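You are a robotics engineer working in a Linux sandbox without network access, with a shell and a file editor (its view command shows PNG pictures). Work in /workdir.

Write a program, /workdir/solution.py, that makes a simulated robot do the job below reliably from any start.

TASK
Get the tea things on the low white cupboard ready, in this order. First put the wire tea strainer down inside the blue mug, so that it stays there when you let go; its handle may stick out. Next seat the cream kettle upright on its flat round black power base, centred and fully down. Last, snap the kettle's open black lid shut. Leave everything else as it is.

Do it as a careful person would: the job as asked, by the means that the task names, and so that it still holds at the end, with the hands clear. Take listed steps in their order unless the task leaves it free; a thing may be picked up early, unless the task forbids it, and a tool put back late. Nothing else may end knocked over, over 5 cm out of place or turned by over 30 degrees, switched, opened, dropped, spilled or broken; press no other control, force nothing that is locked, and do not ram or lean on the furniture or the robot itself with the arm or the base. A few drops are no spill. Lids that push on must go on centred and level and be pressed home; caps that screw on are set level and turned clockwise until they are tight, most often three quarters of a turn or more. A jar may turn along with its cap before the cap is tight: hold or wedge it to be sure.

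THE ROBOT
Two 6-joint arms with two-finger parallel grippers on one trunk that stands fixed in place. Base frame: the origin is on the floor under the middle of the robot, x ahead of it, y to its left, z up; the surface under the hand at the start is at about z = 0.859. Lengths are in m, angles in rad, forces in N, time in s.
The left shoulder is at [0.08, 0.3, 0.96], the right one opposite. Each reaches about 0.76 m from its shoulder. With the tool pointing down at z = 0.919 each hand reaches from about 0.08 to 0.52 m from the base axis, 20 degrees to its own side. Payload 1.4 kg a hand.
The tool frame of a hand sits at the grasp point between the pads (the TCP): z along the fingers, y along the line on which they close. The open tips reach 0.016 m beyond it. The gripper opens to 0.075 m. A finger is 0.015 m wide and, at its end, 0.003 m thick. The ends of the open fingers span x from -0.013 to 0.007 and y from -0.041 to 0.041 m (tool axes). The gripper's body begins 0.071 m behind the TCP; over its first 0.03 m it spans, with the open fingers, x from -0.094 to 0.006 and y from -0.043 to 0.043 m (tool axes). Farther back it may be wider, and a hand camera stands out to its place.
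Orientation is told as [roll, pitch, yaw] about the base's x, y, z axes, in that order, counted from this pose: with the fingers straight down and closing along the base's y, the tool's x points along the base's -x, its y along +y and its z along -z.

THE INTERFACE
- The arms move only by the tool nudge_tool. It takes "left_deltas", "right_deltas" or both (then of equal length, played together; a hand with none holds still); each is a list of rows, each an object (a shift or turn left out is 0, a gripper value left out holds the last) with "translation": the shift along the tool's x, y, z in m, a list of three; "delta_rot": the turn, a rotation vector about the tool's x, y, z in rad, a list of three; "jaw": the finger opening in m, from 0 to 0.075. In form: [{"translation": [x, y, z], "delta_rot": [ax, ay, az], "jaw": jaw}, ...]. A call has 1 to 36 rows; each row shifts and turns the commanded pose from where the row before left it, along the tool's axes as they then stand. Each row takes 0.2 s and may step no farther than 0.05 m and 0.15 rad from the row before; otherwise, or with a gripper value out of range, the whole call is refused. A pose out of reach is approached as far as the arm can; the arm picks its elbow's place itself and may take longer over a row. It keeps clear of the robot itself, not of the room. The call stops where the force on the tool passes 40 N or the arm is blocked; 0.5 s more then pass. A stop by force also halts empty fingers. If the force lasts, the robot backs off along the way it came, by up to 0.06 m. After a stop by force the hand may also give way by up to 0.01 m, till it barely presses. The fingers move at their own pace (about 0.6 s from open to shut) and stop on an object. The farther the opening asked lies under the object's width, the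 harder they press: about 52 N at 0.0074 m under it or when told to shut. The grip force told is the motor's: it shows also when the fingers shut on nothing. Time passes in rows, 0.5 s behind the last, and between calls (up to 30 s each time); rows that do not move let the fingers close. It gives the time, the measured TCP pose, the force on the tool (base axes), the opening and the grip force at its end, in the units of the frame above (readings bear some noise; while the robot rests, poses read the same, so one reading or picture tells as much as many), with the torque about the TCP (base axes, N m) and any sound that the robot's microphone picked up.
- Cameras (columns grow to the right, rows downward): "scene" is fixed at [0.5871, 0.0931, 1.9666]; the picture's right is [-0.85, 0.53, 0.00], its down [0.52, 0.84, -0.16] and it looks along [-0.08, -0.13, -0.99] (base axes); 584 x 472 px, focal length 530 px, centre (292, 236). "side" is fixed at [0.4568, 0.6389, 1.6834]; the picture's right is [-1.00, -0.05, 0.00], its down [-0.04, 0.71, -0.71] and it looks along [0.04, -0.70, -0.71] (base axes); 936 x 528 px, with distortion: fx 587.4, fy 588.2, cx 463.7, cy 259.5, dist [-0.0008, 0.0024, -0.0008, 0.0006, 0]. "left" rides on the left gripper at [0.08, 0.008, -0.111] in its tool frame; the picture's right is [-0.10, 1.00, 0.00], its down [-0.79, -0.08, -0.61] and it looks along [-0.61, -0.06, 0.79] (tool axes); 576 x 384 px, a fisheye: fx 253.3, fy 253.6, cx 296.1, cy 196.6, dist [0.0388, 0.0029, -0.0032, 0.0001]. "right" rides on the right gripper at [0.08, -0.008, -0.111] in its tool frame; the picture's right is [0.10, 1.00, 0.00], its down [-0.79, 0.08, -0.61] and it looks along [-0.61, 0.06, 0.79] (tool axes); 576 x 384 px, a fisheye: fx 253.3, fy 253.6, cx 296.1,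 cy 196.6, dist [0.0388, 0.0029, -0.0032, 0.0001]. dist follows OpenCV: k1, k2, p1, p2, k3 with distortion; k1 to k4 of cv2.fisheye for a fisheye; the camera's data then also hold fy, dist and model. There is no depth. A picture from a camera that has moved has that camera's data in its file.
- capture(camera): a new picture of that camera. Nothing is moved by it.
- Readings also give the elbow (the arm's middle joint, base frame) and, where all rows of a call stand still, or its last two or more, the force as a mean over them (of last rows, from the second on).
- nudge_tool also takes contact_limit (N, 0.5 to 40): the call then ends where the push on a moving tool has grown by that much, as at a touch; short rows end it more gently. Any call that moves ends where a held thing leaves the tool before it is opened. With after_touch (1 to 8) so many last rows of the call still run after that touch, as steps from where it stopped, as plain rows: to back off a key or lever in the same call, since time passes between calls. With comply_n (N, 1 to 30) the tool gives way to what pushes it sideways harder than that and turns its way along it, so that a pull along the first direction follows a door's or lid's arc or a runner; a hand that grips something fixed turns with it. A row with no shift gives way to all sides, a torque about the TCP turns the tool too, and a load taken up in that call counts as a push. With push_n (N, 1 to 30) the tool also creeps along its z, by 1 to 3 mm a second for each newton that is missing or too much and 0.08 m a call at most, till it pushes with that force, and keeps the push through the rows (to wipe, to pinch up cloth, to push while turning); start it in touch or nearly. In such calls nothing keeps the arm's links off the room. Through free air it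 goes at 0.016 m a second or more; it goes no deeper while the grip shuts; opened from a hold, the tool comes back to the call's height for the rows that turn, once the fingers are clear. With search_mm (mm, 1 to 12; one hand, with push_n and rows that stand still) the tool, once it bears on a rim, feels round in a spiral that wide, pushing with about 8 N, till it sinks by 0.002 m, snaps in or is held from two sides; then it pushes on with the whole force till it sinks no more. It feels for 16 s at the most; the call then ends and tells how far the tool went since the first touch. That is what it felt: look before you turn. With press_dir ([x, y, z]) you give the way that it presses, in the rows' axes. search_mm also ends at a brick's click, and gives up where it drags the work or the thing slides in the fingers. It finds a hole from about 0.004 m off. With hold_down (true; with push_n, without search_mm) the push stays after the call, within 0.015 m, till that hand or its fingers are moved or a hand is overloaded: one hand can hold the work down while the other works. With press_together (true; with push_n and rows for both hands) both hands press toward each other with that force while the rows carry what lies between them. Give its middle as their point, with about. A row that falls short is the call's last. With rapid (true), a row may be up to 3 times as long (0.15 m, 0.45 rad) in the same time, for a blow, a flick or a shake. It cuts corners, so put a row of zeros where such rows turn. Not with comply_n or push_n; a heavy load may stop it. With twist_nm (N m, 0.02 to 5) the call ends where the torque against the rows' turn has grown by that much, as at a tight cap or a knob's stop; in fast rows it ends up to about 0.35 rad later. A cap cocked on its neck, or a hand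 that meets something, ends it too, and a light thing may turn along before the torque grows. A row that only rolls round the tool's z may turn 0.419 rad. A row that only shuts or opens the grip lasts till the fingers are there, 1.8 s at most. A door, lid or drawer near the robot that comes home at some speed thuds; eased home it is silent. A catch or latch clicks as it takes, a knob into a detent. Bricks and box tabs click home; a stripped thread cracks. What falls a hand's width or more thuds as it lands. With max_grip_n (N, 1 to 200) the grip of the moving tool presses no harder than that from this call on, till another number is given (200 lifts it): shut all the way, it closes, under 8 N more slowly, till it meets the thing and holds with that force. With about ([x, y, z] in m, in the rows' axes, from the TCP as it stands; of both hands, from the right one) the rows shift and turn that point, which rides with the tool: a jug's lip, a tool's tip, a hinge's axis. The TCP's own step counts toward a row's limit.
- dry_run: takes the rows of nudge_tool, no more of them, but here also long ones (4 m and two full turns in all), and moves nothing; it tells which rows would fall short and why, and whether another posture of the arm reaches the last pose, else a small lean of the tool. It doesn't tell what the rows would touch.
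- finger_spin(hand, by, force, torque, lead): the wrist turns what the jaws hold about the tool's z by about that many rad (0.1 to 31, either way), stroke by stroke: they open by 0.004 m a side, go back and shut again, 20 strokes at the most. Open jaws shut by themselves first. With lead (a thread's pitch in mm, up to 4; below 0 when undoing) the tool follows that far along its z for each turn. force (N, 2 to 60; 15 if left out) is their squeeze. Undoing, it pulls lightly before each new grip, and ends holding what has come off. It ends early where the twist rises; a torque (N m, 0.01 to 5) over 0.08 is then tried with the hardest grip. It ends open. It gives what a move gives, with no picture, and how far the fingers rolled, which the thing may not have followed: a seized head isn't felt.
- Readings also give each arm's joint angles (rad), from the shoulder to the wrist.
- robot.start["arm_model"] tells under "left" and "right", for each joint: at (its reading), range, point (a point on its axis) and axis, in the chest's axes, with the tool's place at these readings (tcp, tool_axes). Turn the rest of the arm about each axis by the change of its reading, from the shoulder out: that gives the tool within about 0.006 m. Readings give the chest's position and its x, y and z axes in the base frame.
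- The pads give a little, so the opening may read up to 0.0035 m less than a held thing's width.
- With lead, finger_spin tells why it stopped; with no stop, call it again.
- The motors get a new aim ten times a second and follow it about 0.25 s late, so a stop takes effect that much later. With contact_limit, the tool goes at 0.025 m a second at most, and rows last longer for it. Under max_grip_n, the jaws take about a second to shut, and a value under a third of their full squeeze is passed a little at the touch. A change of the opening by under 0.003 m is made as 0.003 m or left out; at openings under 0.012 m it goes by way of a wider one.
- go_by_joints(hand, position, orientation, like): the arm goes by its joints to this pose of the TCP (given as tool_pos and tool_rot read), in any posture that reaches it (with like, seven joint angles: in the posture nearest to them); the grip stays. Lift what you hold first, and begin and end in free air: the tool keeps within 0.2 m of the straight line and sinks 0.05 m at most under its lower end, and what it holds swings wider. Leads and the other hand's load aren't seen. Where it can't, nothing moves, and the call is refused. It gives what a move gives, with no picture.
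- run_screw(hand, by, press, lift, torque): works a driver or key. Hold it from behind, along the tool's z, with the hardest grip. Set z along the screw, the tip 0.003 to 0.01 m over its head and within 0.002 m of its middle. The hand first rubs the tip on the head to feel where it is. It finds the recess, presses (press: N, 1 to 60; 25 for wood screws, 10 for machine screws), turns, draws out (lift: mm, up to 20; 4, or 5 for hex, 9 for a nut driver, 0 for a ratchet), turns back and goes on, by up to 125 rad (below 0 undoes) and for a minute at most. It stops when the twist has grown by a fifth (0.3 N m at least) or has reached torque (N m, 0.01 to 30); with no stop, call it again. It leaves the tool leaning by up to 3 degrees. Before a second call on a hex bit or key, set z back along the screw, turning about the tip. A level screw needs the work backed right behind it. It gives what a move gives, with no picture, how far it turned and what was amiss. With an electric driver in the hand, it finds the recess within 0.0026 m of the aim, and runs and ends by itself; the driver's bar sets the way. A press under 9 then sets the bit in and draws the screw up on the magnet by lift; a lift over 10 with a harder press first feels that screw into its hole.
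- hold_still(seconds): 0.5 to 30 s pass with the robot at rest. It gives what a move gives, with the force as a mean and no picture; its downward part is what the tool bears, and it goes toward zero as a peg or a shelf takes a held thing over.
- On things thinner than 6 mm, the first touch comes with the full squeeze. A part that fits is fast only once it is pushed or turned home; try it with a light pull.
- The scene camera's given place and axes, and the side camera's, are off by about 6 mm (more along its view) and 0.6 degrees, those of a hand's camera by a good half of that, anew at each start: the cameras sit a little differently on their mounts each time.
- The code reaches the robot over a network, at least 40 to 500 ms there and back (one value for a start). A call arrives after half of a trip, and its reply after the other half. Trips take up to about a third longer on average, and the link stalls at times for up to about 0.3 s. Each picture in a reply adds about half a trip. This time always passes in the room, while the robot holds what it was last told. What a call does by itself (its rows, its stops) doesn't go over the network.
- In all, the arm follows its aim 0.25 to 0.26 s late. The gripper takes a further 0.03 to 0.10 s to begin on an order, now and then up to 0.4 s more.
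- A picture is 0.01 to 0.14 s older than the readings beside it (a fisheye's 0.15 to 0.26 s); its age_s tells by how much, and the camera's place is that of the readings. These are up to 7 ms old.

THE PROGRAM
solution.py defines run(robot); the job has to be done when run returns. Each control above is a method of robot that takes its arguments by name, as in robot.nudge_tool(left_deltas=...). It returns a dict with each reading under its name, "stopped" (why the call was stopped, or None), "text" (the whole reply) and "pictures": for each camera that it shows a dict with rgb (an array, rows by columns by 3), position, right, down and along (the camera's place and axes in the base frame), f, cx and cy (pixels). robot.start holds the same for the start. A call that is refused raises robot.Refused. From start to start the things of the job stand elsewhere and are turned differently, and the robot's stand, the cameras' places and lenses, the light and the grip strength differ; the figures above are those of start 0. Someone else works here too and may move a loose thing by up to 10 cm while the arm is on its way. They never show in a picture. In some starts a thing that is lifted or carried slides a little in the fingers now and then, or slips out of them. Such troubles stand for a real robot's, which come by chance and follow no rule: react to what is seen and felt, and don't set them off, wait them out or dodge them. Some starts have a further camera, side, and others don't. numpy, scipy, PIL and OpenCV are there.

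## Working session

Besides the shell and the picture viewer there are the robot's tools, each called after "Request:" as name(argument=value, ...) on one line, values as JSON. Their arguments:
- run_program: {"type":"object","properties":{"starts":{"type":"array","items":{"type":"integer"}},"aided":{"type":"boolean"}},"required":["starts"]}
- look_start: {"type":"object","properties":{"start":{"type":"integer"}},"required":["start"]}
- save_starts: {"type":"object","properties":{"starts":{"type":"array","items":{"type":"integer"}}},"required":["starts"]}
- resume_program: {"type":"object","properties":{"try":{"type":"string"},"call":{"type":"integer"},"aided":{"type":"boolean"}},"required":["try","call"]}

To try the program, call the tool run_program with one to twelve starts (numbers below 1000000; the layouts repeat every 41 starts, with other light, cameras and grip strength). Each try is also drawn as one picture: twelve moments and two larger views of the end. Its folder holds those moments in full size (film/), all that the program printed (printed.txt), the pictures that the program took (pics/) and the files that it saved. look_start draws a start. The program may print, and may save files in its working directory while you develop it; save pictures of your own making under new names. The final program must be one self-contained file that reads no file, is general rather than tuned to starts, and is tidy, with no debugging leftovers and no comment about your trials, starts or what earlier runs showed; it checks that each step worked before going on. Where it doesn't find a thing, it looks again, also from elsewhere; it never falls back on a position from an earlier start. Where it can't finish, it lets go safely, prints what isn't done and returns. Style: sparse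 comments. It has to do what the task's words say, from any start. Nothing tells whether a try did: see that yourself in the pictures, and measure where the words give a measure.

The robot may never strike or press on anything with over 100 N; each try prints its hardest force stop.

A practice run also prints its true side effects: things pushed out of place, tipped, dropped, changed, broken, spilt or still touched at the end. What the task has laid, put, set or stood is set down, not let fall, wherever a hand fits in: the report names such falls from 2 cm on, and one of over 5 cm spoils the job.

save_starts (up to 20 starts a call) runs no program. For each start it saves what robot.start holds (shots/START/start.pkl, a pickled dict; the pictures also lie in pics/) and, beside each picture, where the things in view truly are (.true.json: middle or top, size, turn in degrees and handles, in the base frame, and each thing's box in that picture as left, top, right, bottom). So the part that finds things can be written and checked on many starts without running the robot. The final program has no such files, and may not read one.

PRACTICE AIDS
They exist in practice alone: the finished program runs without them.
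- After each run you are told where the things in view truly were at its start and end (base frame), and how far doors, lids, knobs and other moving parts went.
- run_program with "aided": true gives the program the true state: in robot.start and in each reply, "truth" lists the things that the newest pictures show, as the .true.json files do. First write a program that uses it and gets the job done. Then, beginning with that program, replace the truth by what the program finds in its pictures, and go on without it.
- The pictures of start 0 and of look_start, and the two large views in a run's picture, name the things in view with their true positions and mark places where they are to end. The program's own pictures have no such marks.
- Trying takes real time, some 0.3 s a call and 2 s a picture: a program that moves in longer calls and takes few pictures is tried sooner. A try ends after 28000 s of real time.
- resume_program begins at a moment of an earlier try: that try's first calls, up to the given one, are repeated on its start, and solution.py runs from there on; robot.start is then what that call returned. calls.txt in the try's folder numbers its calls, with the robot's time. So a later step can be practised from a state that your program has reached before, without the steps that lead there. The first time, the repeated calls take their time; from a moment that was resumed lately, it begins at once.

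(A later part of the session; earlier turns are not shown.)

```bash
cd /workdir; cat src/h_strainer.py
```

```text
# ---------------------------------------------------------------- the strainer

PINCH_JAW, NEAR_JAW = 0.04, 0.026
OVER_MUG = 0.12
MESH_SHOWS = 0.55
STRAINER_BALLS = np.array([(0, 0, -0.004, 0.035), (0.04, 0, 0, 0.009), (-0.05, 0, 0, 0.009),
                           (-0.11, 0, 0, 0.009), (-0.133, 0, 0, 0.009)])
# Where to pinch, each with its x along the wire: the handle, the small hook opposite, and spots round the rim.
HANDLE, HOOK = np.eye(4), pose(0.045 * X_AXIS, np.eye(3))
RIM = [pose(0.0335 * heading(a), turn(UP * (a - np.sign(a) * np.pi / 2))) for a in (-1.6, -1.1, -0.6, 0.6, 1.1, 1.6)]


def balls_in_tool(held, balls):
    return np.hstack([place(held, balls[:, :3]), balls[:, 3:]])


def over(T, height):
    return shifted(backed(T, height / 2), UP * height / 2)


def is_raised(T):
    return T[..., 2, 3] > TABLE + 0.06


def lifted(T):
    """Where the tool goes with the strainer just pinched: straight up if that lies on the mug's rim."""
    return np.where(is_raised(T)[..., None, None], shifted(T, 0.05 * UP), over(T, 0.04))


def pinch(S, part, along, dip, cant, roll, jaw=PINCH_JAW):
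    """Tool poses that pinch a part, and the strainer's pose in the tool once the pads have squared it."""
    along, dip, cant, roll = np.broadcast_arrays(along, dip, cant, roll)
    P = S @ part
    lean = turn(cant[..., None] * P[:3, 0])
    wire = P[:3, 3] - along[..., None] * P[:3, 0]
    T = pose(wire, lean @ tool_axes(yaw_of(P), dip, roll))
    tips = [(x, y, 0.016) for x in (0.005, -0.008) for y in (-jaw / 2, jaw / 2)]
    height = np.maximum(wire[..., 2] - 0.01 - 0.01 * np.abs(cant), TABLE - 0.004)
    T = backed(T, ((height - place(T, tips)[..., 2].min(-1)) / -T[..., 2, 2])[..., None])
    squaring = turn(-X_AXIS * wrap(4 * np.arctan2(P[2, 1], P[2, 2])) / 4)
    return T, np.linalg.inv(T) @ pose(P[:3, 3], lean @ P[:3, :3] @ squaring) @ np.linalg.inv(part)


class StrainerJob(Watcher):
    def plan_dip(self, hand, held):
        """Merit and pose of the best way into the mug for the strainer as it is held."""
        yaw, tilt = combinations(ALL_ROUND[::2], np.arange(0.05, 0.56, 0.1))
        side = -1 if held[2, 2] > 0.4 else 1
        down = strainer_in_mug(self.sight.where("mug"), yaw, tilt, side) @ np.linalg.inv(held)
        merit = self.ease(hand, down, 0.035, touch=("mug",), skip=("strainer",))
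        stages = shifted(down, OVER_MUG * UP), shifted(backed(down, 0.07), 0.03 * UP)
        merit = self.least_ease(merit, hand, stages, 0.035, skip=("strainer",))
        merit += 0.1 - 0.3 * np.abs(tilt - 0.4) - 0.05 * np.abs(inverse(hand, down)[0][:, 4:]).sum(1)
        i = merit.argmax()
        return merit[i], (yaw[i], tilt[i], side)

    def rate_pinches(self, hand, tools):
        merit = self.ease(hand, tools, PINCH_JAW, 0.015, touch=("table",), skip=("strainer",))
        return self.least_ease(merit, hand, (over(tools, 0.05), lifted(tools)), PINCH_JAW, 0.015, skip=("strainer",))

    def pinches(self, S, hand, rolls, part=HANDLE):
        """The free pinches with their merits, best first."""
        if part is HANDLE:
            spots = [0.06, 0.07, 0.082] if is_raised(S) else [0.07, 0.082, 0.094]
            ways = combinations(spots, np.arange(0.85, 2.7, 0.15), [0, -0.17, 0.17, -0.34, 0.34], rolls)
        else:
            ways = combinations(0.0, np.arange(1.45, 2.4, 0.15), 0.0, rolls)
        self.furnish(hand)
        merit = self.rate_pinches(hand, pinch(S, part, *ways)[0])
        along, dip, cant, roll = ways
        merit -= 4 * np.abs(along - 0.08) + 0.2 * np.abs(dip - 1.5) + 0.1 * (hand == "left")
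        merit -= np.abs(cant) * (0.8 + 50 * (along - 0.07))
        # The higher fingertip has to get under the wires' top.
        merit[(cant != 0) & (S[2, 3] - along * S[2, 0] - TABLE < 0.003 + 0.02 * np.abs(cant))] = -1
        return [(merit[i], (part, along[i], dip[i], cant[i], roll[i])) for i in np.argsort(-merit) if merit[i] > -0.2]

    def plan_pick(self, S):
        """Merit, hand and way of the best pinch that also goes into the mug, with the camera over the bowl."""
        best = (-1.0, None, None)
        for hand in ("right", "left"):
            for merit, way in self.pinches(S, hand, [np.pi]):
                if merit > best[0]:
                    best = max(best, (min(merit, self.plan_dip(hand, pinch(S, *way)[1])[0]), hand, way), key=lambda b: b[0])
        return best

    def plan_lay(self, hand, held):
        """Merit and tool pose for laying the held strainer down where it is easy to take up again."""
        room, blender = self.furnish(hand), self.sight.where("blender")[:3, 3]
        draws = self.rng.uniform([blender[0] - 0.17, blender[1], -np.pi], [blender[0], blender[1] + 0.55, np.pi], (1200, 3))
        lie = min(LIES, key=lambda lie: lie[2, :3] @ held[2, :3])
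        S = pose(np.c_[draws[:, :2], np.full(len(draws), TABLE)], turn(draws[:, 2:] * UP)) @ lie
        balls = place(S, STRAINER_BALLS[:, :3])
        clear = (room.distance(balls, ("table", "strainer")) - STRAINER_BALLS[:, 3]).min(1) > 0.02
        S = S[clear & (balls[..., 0].min(1) > room.front + 0.03)]
        tools = shifted(S @ np.linalg.inv(held), 0.002 * UP)
        merit, best = self.rate_pinches(hand, tools), (-1.0, None)
        for i in np.argsort(-merit + 0.1 * np.abs(inverse(hand, tools)[0] - self.sight.posture(hand)).max(1))[:60]:
            if merit[i] > best[0] and best[0] < 0.8:
                best = max(best, (min(merit[i], self.plan_pick(S[i])[0]), tools[i]), key=lambda b: b[0])
        return best

    def check_lie(self, hand, near):
        """From far above, a strainer looks the same either way up; a near view tells."""
        sight, S = self.sight, self.sight.where("strainer")
        self.travel(hand, self.vantage(hand, near, "strainer"))
        picture = self.picture(hand)
        if abs(S[2, 2]) > 0.9:
            sight.choose_lie(hand, picture, self.last["scene"].pose[:3, 3], "strainer", LIES[:2])
        self.take_in(hand, picture)
        if "strainer" in self.doubted or S[2, 2] * sight.where("strainer")[2, 2] < -0.5:
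            raise Lost("the strainer doesn't lie as it seemed to")

    def pick_strainer(self, hand, way):
        sight = self.sight

        def tool_at(height):
            return over(pinch(sight.where("strainer"), *way)[0], height)

        on_cupboard = not is_raised(sight.where("strainer"))
        if on_cupboard and "strainer" in self.handled:
            self.check_lie(hand, tool_at(0.05))
        self.travel(hand, tool_at(0.05), PINCH_JAW)
        self.look(hand, "strainer")
        self.settle(hand, tool_at(0.022), 0.002)
        if on_cupboard:
            self.look(hand, "strainer")
        self.settle(hand, tool_at(0.0), 0.0015, tries=3)
        self.handled.add("strainer")
        T, held = pinch(sight.where("strainer"), *way, NEAR_JAW)
        if way[3]:
            # Leaning fingers reach lower once they are nearly shut.
            self.grip(hand, NEAR_JAW)
            self.settle(hand, T, 0.001, tries=2)
        self.grip(hand, 0.0)
        sight.put("strainer", held, [0.003, 0.001, 0.002, 0.05, 0.05, 0.03], hand)
        self.load[hand] = balls_in_tool(held, STRAINER_BALLS)
        self.slide(hand, lifted(self.tool(hand)))
        self.picked_at = self.tool(hand)
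        self.check_strainer(hand)

    def fingers_empty(self, hand):
        """The opening tells this only if the wires lie side by side between the pads."""
        held = self.sight.value["strainer"]
        return self.sight.jaw[hand] < 0.006 and abs(held[1, 1]) > 0.7 and abs(held[1, 3]) < 0.025

    def check_strainer(self, hand, *needed):
        sight = self.sight
        if self.fingers_empty(hand):
            self.doubted.add("strainer")
            raise Lost("the strainer isn't in the fingers")
        sight.loosen("strainer", [0.004, 0.0005, 0.001, 0.01, 0.07, 0.012], np.linalg.inv(sight.value["strainer"])[:3, 3])
        self.look(hand, "strainer", *needed)
        self.load[hand] = balls_in_tool(sight.value["strainer"], STRAINER_BALLS)

    def lay_strainer(self, hand):
        T = self.plan_lay(hand, self.sight.value["strainer"])[1]
        if T is None:
            raise Trouble("there is no place to lay the strainer down")
        self.travel(hand, over(T, 0.04))
        self.settle(hand, T, 0.002, tries=2)
        self.let_go(hand, "strainer", PINCH_JAW)
        self.slide(hand, over(self.tool(hand), 0.06))
        self.doubted.add("strainer")

    def lower_into_mug(self, hand, down):
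        """The bowl is a close fit in the mouth; where it sticks on the rim, a small circle frees it."""
        ring = self.sight.value["strainer"][:3, 3]
        self.settle(hand, shifted(down, 0.095 * UP), 0.001, ring)
        for height in (0.07, 0.055, 0.04, 0.02):
            T = shifted(down, height * UP)
            miss = self.settle(hand, T, 0.002, ring, 1 + (height > 0.06))
            if 0.008 < miss < 0.022:
                self.slide(hand, *shifted(T, circle(0.005, 0, 7)[0]), step=0.004)
                miss = self.settle(hand, T, 0.002, ring, 1)
            if miss > 0.012:
                return False
        self.settle(hand, down, 0.002, ring, 2)
        return True

    def dip_strainer(self, hand):
        """Lowers the held strainer into the mug and lets go; False if it is held the wrong way for that."""
        sight = self.sight
        self.furnish(hand)
        merit, way = self.plan_dip(hand, sight.value["strainer"])
        if merit < 0.1 or np.linalg.inv(sight.value["strainer"])[0, 3] > -0.025:
            return False

        def tool_at(height):
            return shifted(strainer_in_mug(sight.where("mug"), *way), UP * height) @ np.linalg.inv(sight.value["strainer"])

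        self.travel(hand, self.vantage(hand, tool_at(OVER_MUG), "mug"))
        self.check_strainer(hand, "mug")
        self.furnish(hand)
        merit, way = self.plan_dip(hand, sight.value["strainer"])
        if merit < 0:
            return False
        self.travel(hand, tool_at(OVER_MUG))
        self.check_strainer(hand, "mug")
        if not self.lower_into_mug(hand, tool_at(0.0)):
            self.slide(hand, tool_at(OVER_MUG))
            self.doubted.add("mug")
            raise Lost("the strainer didn't go into the mug")
        self.let_go(hand, "strainer", 0.035)
        sight.loosen("strainer", [0.002, 0.002, 0.002, 0.1, 0.15, 0.1])
        self.slide(hand, shifted(backed(self.tool(hand), 0.07), 0.03 * UP))
        self.look(hand)
        return True

    def let_go(self, hand, name, jaw):
        if name in self.sight.holder:
            self.sight.hand_over(name, None, [0.003, 0.003, 0.003, 0.02, 0.02, 0.02])
        self.load[hand] = None
        self.grip(hand, jaw)

    def look_at_rim(self, hand):
        """Looks at the mug from the side, from where all round its rim is in view."""
        sight, picture = self.sight, self.last.get(hand) or self.picture(hand)
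        poses = sight.now(hand, picture)
        round_rim = place(poses["mug"], np.vstack([circle(0.07, z, 10)[0] for z in (0.1, 0.17)]))
        yaw, aside, away = self.rng.uniform([-1.2, -0.7, 0.15], [1.2, 0.7, 0.22], (80, 3)).T
        tools = pose(poses["mug"][:3, 3] + 0.21 * UP - away[:, None] * heading(yaw), tool_axes(yaw + aside, 0.8))
        seen = [sight.unhidden(picture, {**poses, "camera": T @ np.linalg.inv(poses[hand]) @ poses["camera"]}, round_rim, "mug").mean()
                for T in tools]
        self.furnish(hand)
        self.travel(hand, tools[np.argmax(self.ease(hand, tools, sight.jaw[hand], 0.04) + seen - away)])
        self.look(hand, "mug")

    def seek_at_mug(self, hand):
        """From above, the mesh shows in the mouth both if it is in the mug and if it has caught on the rim."""
        sight = self.sight
        from_above = sight.mesh_in_mouth("scene", self.last["scene"])
        if from_above < MESH_SHOWS:
            return
        self.look_at_rim(hand)
        M, views = sight.where("mug"), {camera: self.last[camera] for camera in ("scene", hand)}
        merit, S = sight.match_handle(views, strainer_on_rim(M, *combinations(ALL_ROUND, np.arange(1.2, 1.7, 0.06))))
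        found = merit + np.nan_to_num(sight.mesh_in_mouth(hand, views[hand]), nan=0.5) > 1.2
        if not found:
            merit, S = sight.match_handle(views, strainer_in_mug(M, *combinations(ALL_ROUND, np.arange(0.3, 0.63, 0.04), [1, -1])))
            found = merit + np.nan_to_num(from_above, nan=0.7) > 1.2
        self.go_home(hand)
        if found:
            sight.put("strainer", S, [0.004, 0.004, 0.004, 0.1, 0.04, 0.04])
            self.doubted.discard("strainer")

    def strainer_is_in(self):
        for hand in SIDE:
            self.go_home(hand)
        self.find("mug")
        self.look("scene", "mug")
        if "strainer" in self.doubted or self.verdict["strainer"][1] < 0.2:
            self.doubted.add("strainer")
            self.seek_at_mug("right" if self.sight.where("mug")[1, 3] < 0.05 else "left")
        return self.bowl_under(0.075)

    def bowl_under(self, height):
        """Whether the strainer lies loose with the middle of its ring in the mug, under this height."""
        sight = self.sight
        if self.doubted & {"mug", "strainer"} or "strainer" in sight.holder:
            return False
        return from_can(spot(np.linalg.inv(sight.where("mug")), sight.where("strainer")[:3, 3]), 0.025, 0, height) < 0

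    def fetch_strainer(self):
        """Takes a pinch that leads into the mug, or else one for laying the strainer down elsewhere."""
        S = self.sight.where("strainer")
        options = [self.plan_pick(S)]
        if options[0][0] < 0.35:
            parts = [HANDLE] if is_raised(S) else [HANDLE, *RIM] if S[2, 2] > 0.7 else [HANDLE, HOOK]
            options += [(merit - 0.3 - 0.2 * (part is not HANDLE), hand, way) for hand in SIDE for part in parts
                        for merit, way in self.pinches(S, hand, [0, np.pi], part)[:1]]
        merit, hand, way = max(options, key=lambda option: option[0])
        if way is None:
            if not is_raised(S):
                self.doubted.add("strainer")
            raise Lost("the strainer is out of reach")
        self.go_home(other(hand))
        self.pick_strainer(hand, way)

    def put_strainer_in_mug(self):
        sight = self.sight
        for attempt in range(24):
            hand = sight.holder.get("strainer")
            if attempt == 3:
                self.handled.add("strainer")
            try:
                if hand and self.fingers_empty(hand):
                    self.let_go(hand, "strainer", PINCH_JAW)
                    self.doubted.add("strainer")
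                    self.slide(hand, over(self.tool(hand), 0.03))
                elif hand:
                    if "mug" in self.doubted:
                        self.travel(hand, self.picked_at)
                        self.seek("scene")
                    if self.doubted & {"mug", "strainer"} or not self.dip_strainer(hand):
                        self.lay_strainer(hand)
                elif "strainer" in self.handled and self.strainer_is_in():
                    break
                else:
                    self.find(*THINGS)
                    self.fetch_strainer()
            except Lost as reason:
                print(f"Trying again: {reason}.")
        if not self.bowl_under(MUG_HEIGHT + 0.01):
            raise Trouble("the strainer isn't in the mug")
        if not self.bowl_under(0.075):
            print("The strainer's bowl hangs in the mug, but its handle and hook rest on the rim.")
        self.watched.discard("strainer")
```

```bash
cd /workdir; cat src/c_shapes.py src/d_picture.py
```

```text
# ---------------------------------------------------------------- outlines
# An outline is a table of edge points: place, tangent, outward direction and kind.
# A thing's frame stands on the surface with x toward its handle; the strainer's lies in its ring, x away from the handle.

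DARK, BLUE, CREAM, WIRE, STEP = range(5)
X_AXIS, Y_AXIS = np.eye(3)[:2]
HINGE = np.array([0.062, 0.0, 0.199])
LID_OPEN, LID_AJAR = 1.43, 0.05
SEAT, MUG_FLOOR, MUG_HEIGHT = 0.0165, 0.007, 0.095
CUPBOARD_FRONT, CUPBOARD_BACK = -0.1936, 0.27


def edges(points, along, outward, kind, keep=True):
    n = len(points)
    table = np.hstack([points, np.broadcast_to(along, (n, 3)), np.broadcast_to(outward, (n, 3)), np.full((n, 1), kind)])
    return table[np.broadcast_to(keep, n)]


def moved_edges(T, table):
    axes = T[:3, :3].T
    return np.hstack([place(T, table[:, :3]), table[:, 3:6] @ axes, table[:, 6:9] @ axes, table[:, 9:]])


def circle(radius, z, n=40):
    a = (np.arange(n) + 0.5) * 2 * np.pi / n
    return heading(a) * radius + UP * z, heading(a + np.pi / 2), heading(a)


def line(a, b, outward, kind, n):
    a, d = np.asarray(a, float), np.subtract(b, a)
    return edges(a + d * ((np.arange(n) + 0.5) / n)[:, None], unit(d), outward, kind)


def facing(eye, points, normals):
    return (unit(eye - points) * normals).sum(1)


def flanks(eye, heights, radii, kind, n):
    z = np.linspace(heights[0] + 0.01, heights[-1] - 0.012, n)
    r = np.interp(z, heights, radii)
    slope = (np.interp(z + 1e-3, heights, radii) - r)[:, None] / 1e-3
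    c = (r + slope[:, 0] * (eye[2] - z)) / max(np.hypot(eye[0], eye[1]), 1e-6)
    outs = [heading(np.arctan2(eye[1], eye[0]) + s * np.arccos(np.clip(c, -1, 1))) for s in (1, -1)]
    return [edges(o * r[:, None] + UP * z[:, None], o * slope + UP, o - UP * slope, kind, np.abs(c) < 0.9) for o in outs]


def tube(eye, path, radius, kind):
    middle = np.insert(np.array(path, float), 1, 0, axis=1)
    along = unit(np.gradient(middle, axis=0))
    across = np.cross(along, unit(eye - middle))
    keep = np.linalg.norm(across, axis=1) > 0.4
    return [edges(middle + s * radius * unit(across), along, s * unit(across), kind, keep) for s in (1, -1)]


def lid_pose(angle):
    return pose(HINGE, turn(Y_AXIS * angle)) @ pose([-0.06, 0, 0], np.eye(3))


def lid_outline(eye, angle):
    """The lid as a lens that is cut off straight at the spout."""
    T, half = lid_pose(angle), np.array([0.0587, 0.0587, 0.0085])
    eye = spot(np.linalg.inv(T), eye)
    view = unit(eye / half)
    u = unit(np.cross(view, [0.3, 0.2, 1]))
    _, along, out = circle(1, 0, 36)
    basis = np.stack([u, np.cross(view, u), view])
    along, out = along @ basis, out @ basis
    keep = (out[:, 0] > -0.68) & ((out[:, 0] < 0.85) | (np.abs(out[:, 2]) > 0.5))
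    if angle < 0.5:
        keep &= out[:, :2] @ unit(eye)[:2] < 0.1
    parts = [edges(out * half + [0, 0, 0.001], unit(along * half), unit(out / half), DARK, keep)]
    if angle > 0.5 and abs(unit(eye)[2]) > 0.5:
        parts.append(line((-0.042, -0.035, 0.002), (-0.042, 0.035, 0.002), -X_AXIS, DARK, 7))
    return moved_edges(T, np.vstack(parts))


def kettle_outline(eye, lid, on_base):
    p, t, o = circle(0.078, 0.0, 56)
    front = facing(eye, p, o)
    parts = [edges(p, t, -UP, DARK, (front > 0.15) & (not on_base)),
             edges(circle(0.0787, 0.0137, 56)[0], t, 0.3 * UP - o, DARK, front > (-0.07 if on_base else 0.15))]
    parts += flanks(eye, [0.015, 0.04, 0.08, 0.19], [0.0787, 0.077, 0.0726, 0.0594], CREAM, 12)
    if eye[2] > 0.3:
        p, t, o = circle(0.0556, 0.19)
        parts.append(edges(p, t, o, DARK, (np.abs(o[:, 0]) < 0.73) & ((facing(eye, p, o) > 0.1) | (lid > 0.5))))
    path = [(0.078, 0.177), (0.088, 0.178), (0.098, 0.178), (0.107, 0.174), (0.115, 0.167), (0.12, 0.157)]
    path += [(0.1216 + 0.0051 * k, 0.146 - 0.076 * k) for k in np.linspace(0, 1, 9)]
    path += [(0.1255, 0.061), (0.1205, 0.052), (0.112, 0.0445), (0.102, 0.041), (0.092, 0.039)]
    parts += tube(eye, path, 0.0109, DARK)
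    parts.append(lid_outline(eye, lid))
    if eye[2] > 0.3:
        near, far, half, z = 0.099, 0.123, 0.0125, 0.026
        paddle = [line((near, s * half, z), (far, s * half, z), s * Y_AXIS, DARK, 3) for s in (1, -1)]
        paddle.append(line((far, -half, z), (far, half, z), X_AXIS, DARK, 3))
        parts.append(moved_edges(pose([0, 0, 0], turn(-1.047 * UP)), np.vstack(paddle)))
    return parts


def mug_handle_outline(eye):
    table = np.vstack(tube(eye, [(0.047, 0.078), (0.055, 0.078), (0.063, 0.073), (0.069, 0.064), (0.071, 0.054),
                                 (0.069, 0.044), (0.062, 0.035), (0.052, 0.029)], 0.0065, BLUE))
    sight = table[:, None, :3] + unit(eye - table[:, None, :3]) * np.linspace(-0.12, 0.12, 41)[:, None]
    return table[from_can(sight, 0.039, 0, MUG_HEIGHT).min(1) > 0.001]


def mug_outline(eye):
    p, t, o = circle(0.036, 0.0, 28)
    front = facing(eye, p, o) > 0.15
    parts = [edges(p, t, -UP, BLUE, front), edges(circle(0.0382, 0.0922, 28)[0], t, UP, BLUE, front)]
    parts += flanks(eye, [0, 0.095], [0.0362, 0.0384], BLUE, 7)
    parts.append(mug_handle_outline(eye))
    if unit(eye)[2] > 0.8:
        parts.append(edges(circle(0.0372, 0.094, 28)[0], t, -o, DARK))
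        p = circle(0.031, 0.009, 28)[0]
        at_rim = p + (eye - p) * (MUG_HEIGHT - 0.009) / (eye[2] - 0.009)
        parts.append(edges(p, t, o, DARK, np.hypot(at_rim[:, 0], at_rim[:, 1]) < 0.032))
    return parts


def base_outline(eye):
    n = 128 if np.linalg.norm(eye) < 0.4 else 64
    p, t, o = circle(0.0894, 0.0, n)
    front = facing(eye, p, o)
    return [edges(p, t, o, DARK, front > 0), edges(circle(0.0899, 0.0186, n)[0], t, o, DARK, front <= 0)]


def strainer_outline(eye):
    near = np.linalg.norm(eye) < 0.28
    parts = [edges(*circle(0.0366, 0, 44), STEP) if near else edges(*circle(0.0338, 0, 44), WIRE)]
    for s in (1, -1):
        parts.append(line((-0.038, s * 0.0095, -0.001), (-0.055, s * 0.006, -0.001), Y_AXIS, WIRE, 6 if near else 3))
        parts.append(line((-0.055, s * 0.006, -0.001), (-0.133, s * 0.0078, -0.0015), Y_AXIS, WIRE, 13))
    p, t, o = circle(0.0075, -0.0015, 12)
    parts.append(edges(p - 0.1325 * X_AXIS, t, o, WIRE, o[:, 0] < 0))
    return parts


def blender_outline(eye):
    p, t, o = circle(0.0515, 0.148, 28)
    parts = [edges(p, t, -UP, DARK, facing(eye, p, o) > 0.15)]
    p, t, o = circle(0.0362, 0, 20)
    dial = moved_edges(pose([-0.08, 0, 0.0806], turn(-1.51 * Y_AXIS)), edges(p, t, o, DARK))
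    parts.append(dial[unit(eye - dial[:, :3])[:, 0] < -0.4])
    parts.append(edges(*circle(0.0735, 0.356), DARK, eye[2] > 0.8))
    if eye[2] > 0.8:
        parts += [line((-0.085, -0.034, 0.081), (-0.085, 0.034, 0.081), -X_AXIS, DARK, 8)]
    parts.append(line((CUPBOARD_FRONT, -0.1, -0.003), (CUPBOARD_FRONT, 0.68, -0.003), X_AXIS, WIRE, 36))
    return parts


def gripper_hulls(jaw):
    hulls = [[(x, y, z) for x in (-0.095, 0.003) for y in (-0.047, 0.047) for z in (-0.068, -0.1)]]
    finger = [(0.005, 0, 0.016), (0.005, 0.003, 0.016), (-0.008, 0, 0.016), (0.005, 0.008, -0.011),
              (0.005, 0.024, -0.05), (0.005, 0.024, -0.068), (0.005, 0, -0.068), (-0.05, 0, -0.046), (-0.05, 0.02, -0.068)]
    hulls += [[(x, s * (jaw / 2 + y), z) for x, y, z in finger] for s in (1, -1)]
    return [np.array(h) for h in hulls]


def outline(name, eye, lid, on_base=False):
    """The edges of a thing as seen from eye, a point in the thing's own frame."""
    if name == "kettle":
        return np.vstack(kettle_outline(eye, lid, on_base))
    return np.vstack({"mug": mug_outline, "base": base_outline, "blender": blender_outline, "strainer": strainer_outline}[name](eye))
# ---------------------------------------------------------------- pictures


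class Picture:
    TURNS = 16

    def __init__(self, data):
        self.data = data
        self.fisheye = data.get("model") == "fisheye"
        axes = np.stack([data["right"], data["down"], data["along"]], 1)
        self.pose = pose(data["position"], Rotation.from_matrix(axes).as_matrix())
        rgb = data["rgb"].astype(np.float32)
        self.height, self.width = rgb.shape[:2]
        grey, soft = cv2.GaussianBlur(rgb.mean(2), (0, 0), 0.7), cv2.GaussianBlur(rgb, (0, 0), 0.9)
        self.grey = grey + 12
        self.light = np.log(self.grey)
        self.blue = (soft[..., 2] - soft[..., 0]) / (soft.mean(2) + 12)
        self.free = np.zeros(grey.shape, np.uint8)
        self.free[4:-4, 4:-4] = 1
        if self.fisheye:
            rows, columns = np.indices(grey.shape)
            self.free[np.hypot(columns - data["cx"], rows - data["cy"]) > 1.1 * data["f"]] = 0
        lit = (grey > np.percentile(grey, 45)) & (self.free > 0)
        grain = [1.48 * np.median(np.abs(a[:, 2:] - a[:, :-2])[lit[:, 1:-1]]) for a in (self.light, self.blue)]
        self.scales = (max(0.2, 8 * grain[0]), max(0.12, 8 * grain[1]), max(0.035, 4 * grain[1]), max(0.05, 5 * grain[0]),
                       max(0.07, 5 * grain[0]))
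        self.bright = np.percentile(self.light[self.free > 0], 85)
        self.maps = {}

    def pixels(self, points):
        d = self.data
        x, y, z = np.moveaxis(points, -1, 0)
        if self.fisheye:
            r = np.hypot(x, y) + 1e-9
            a = np.minimum(np.arctan2(r, z), 1.6)
            k = d["dist"]
            m = a * (1 + a**2 * (k[0] + a**2 * (k[1] + a**2 * (k[2] + a**2 * k[3])))) / r
        else:
            m = 1 / np.maximum(z, 1e-3)
        return np.stack([d["cx"] - 0.5 + d["f"] * x * m, d["cy"] - 0.5 + d.get("fy", d["f"]) * y * m], -1)

    def cell(self, uv):
        return (np.clip(np.rint(uv[..., 1]), 0, self.height - 1).astype(int),
                np.clip(np.rint(uv[..., 0]), 0, self.width - 1).astype(int))

    def cover(self, points, margin):
        """Leave out of account what lies behind the hull of these points."""
        mask = np.zeros_like(self.free)
        points = np.vstack([(points + p) / 2 for p in points])
        cv2.fillConvexPoly(mask, cv2.convexHull(self.pixels(points).astype(np.int32)), 1)
        self.free &= 1 - cv2.dilate(mask, np.ones((2 * margin + 1,) * 2, np.uint8))

    def cover_balls(self, centres, radii):
        for centre, radius in zip(centres, radii):
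            if centre[2] > 2 * radius:
                size = self.data["f"] * radius / (np.linalg.norm(centre) if self.fisheye else centre[2])
                cv2.circle(self.free, tuple(int(v) for v in self.pixels(centre)), int(size + 2), 0, -1)

    def dark_share(self, points):
        cells = self.cell(self.pixels(points))
        return np.mean(self.light[cells] < self.bright - 0.55)

    def mesh(self):
        """How far the picture is speckled in all directions, as wire mesh is."""
        if "mesh" not in self.maps:
            fine = np.clip((self.grey - cv2.GaussianBlur(self.grey, (0, 0), 1.5)) / np.exp(self.bright), -0.04, 0.04)
            speckle = np.sqrt(np.maximum(cv2.cornerMinEigenVal(fine, 3, 3), 0))
            speckle = cv2.medianBlur(np.minimum(4000 * speckle, 255).astype(np.uint8), 9)
            plain = np.median(speckle[(self.light > self.bright - 0.3) & (self.free > 0)])
            self.maps["mesh"] = np.float32(np.clip((speckle - plain - 8.0) / 20, 0, 1))
        return self.maps["mesh"]

    def mesh_share(self, points):
        return self.mesh()[self.cell(self.pixels(points))].mean(-1)

    def project(self, T, table):
        """Pixels of an outline and its outward normals there."""
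        points, axes = place(T, table[:, :3]), np.swapaxes(T[..., :3, :3], -1, -2)
        uv = self.pixels(points)
        normal = unit(self.pixels(points + 1e-3 * table[:, 3:6] @ axes) - uv)[..., ::-1] * [-1, 1]
        out = self.pixels(points + 1e-3 * table[:, 6:9] @ axes) - uv
        return uv, normal * np.where((normal * out).sum(-1) < 0, -1, 1)[..., None]

    def strength(self, kind, sample):
        """Edge strength, 1 for a clear edge; sample(layer, k) reads a layer k pixels outward."""
        if kind == WIRE:
            a, b = sample(self.light, 1.8), sample(self.light, -1.8)
            value = np.abs(a + b - 2 * sample(self.light, 0)) - np.abs(a - b)
        elif kind in (DARK, STEP):
            value = 2 * (sample(self.grey, 1) - sample(self.grey, -1)) / (sample(self.grey, 2.5) + sample(self.grey, -2.5))
            value = value if kind == DARK else np.abs(value)
        else:
            value = (sample(self.blue, 1) - sample(self.blue, -1)) * (-1 if kind == BLUE else 1)
        if self.fisheye and kind in (WIRE, STEP):
            value = value * (np.minimum(sample(self.mesh(), 5), sample(self.mesh(), -5)) < 0.3)
        return value / self.scales[kind]

    def edge_map(self, kind, spread):
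        """For each direction, the strongest edge within about spread pixels."""
        if (kind, spread) not in self.maps:
            if spread:
                disc = cv2.getStructuringElement(cv2.MORPH_ELLIPSE, (2 * spread + 1,) * 2)
                stack = [cv2.GaussianBlur(cv2.dilate(m, disc), (0, 0), 0.6 * spread) for m in self.edge_map(kind, 0)]
            else:
                stack = []
                for dx, dy, _ in heading(np.arange(self.TURNS) * 2 * np.pi / self.TURNS):
                    def sample(layer, k, along=0.0):
                        M = np.float32([[1, 0, along * dy - k * dx], [0, 1, -along * dx - k * dy]])
                        return cv2.warpAffine(layer, M, (self.width, self.height), borderMode=cv2.BORDER_REPLICATE)
                    value = self.strength(kind, sample)
                    value = np.minimum(sample(value, 0, 1.5), sample(value, 0, -1.5))
                    stack.append((np.clip(1.25 * value - 0.25, 0, 1) * 255 * self.free).astype(np.uint8))
            self.maps[kind, spread] = np.array(stack)
        return self.maps[kind, spread]

    def support(self, T, table, spread, unseen=0.25):
        """Mean edge strength along the outline for each of many poses in the camera's frame."""
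        totals = []
        for batch in np.array_split(T, max(1, len(T) * len(table) // 200000)):
            uv, normal = self.project(batch, table)
            way = np.rint(np.arctan2(normal[..., 1], normal[..., 0]) * self.TURNS / (2 * np.pi)).astype(int) % self.TURNS
            rows, columns = self.cell(uv)
            value = np.zeros(way.shape)
            for kind in np.unique(table[:, 9]).astype(int):
                m = table[:, 9] == kind
                value[:, m] = self.edge_map(kind, spread)[way[:, m], rows[:, m], columns[:, m]] / 255
            totals.append(np.where(self.free[rows, columns], value, unseen).mean(1))
        return np.concatenate(totals)

    def nearest_edges(self, uv, normal, kinds, reach):
        """Offset along each normal to the best edge within about reach pixels, and its clearness."""
        steps = np.arange(-reach - 1, reach + 1.01, 0.5)
        value = np.zeros((len(uv), len(steps)))
        for kind in np.unique(kinds).astype(int):
            m = kinds == kind

            def sample(layer, k):
                at = uv[m, None] + normal[m, None] * (steps + k)[:, None]
                return cv2.remap(layer, at.astype(np.float32), None, cv2.INTER_LINEAR, borderMode=cv2.BORDER_REPLICATE)
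            value[m] = self.strength(kind, sample)
        peak = (value[:, 1:-1] >= value[:, 2:]) & (value[:, 1:-1] > value[:, :-2])
        merit = peak * np.sqrt(np.maximum(value[:, 1:-1], 0)) * np.exp(-0.5 * (steps[1:-1] / reach) ** 2)
        i, n = merit.argmax(1) + 1, np.arange(len(uv))
        left, top, right = value[n, i - 1], value[n, i], value[n, i + 1]
        offset = steps[i] + 0.25 * np.clip((right - left) / np.maximum(2 * top - left - right, 1e-6), -1, 1)
        return offset, np.clip(1.5 * top - 0.45, 0, 1) * (merit.max(1) > 0)
```

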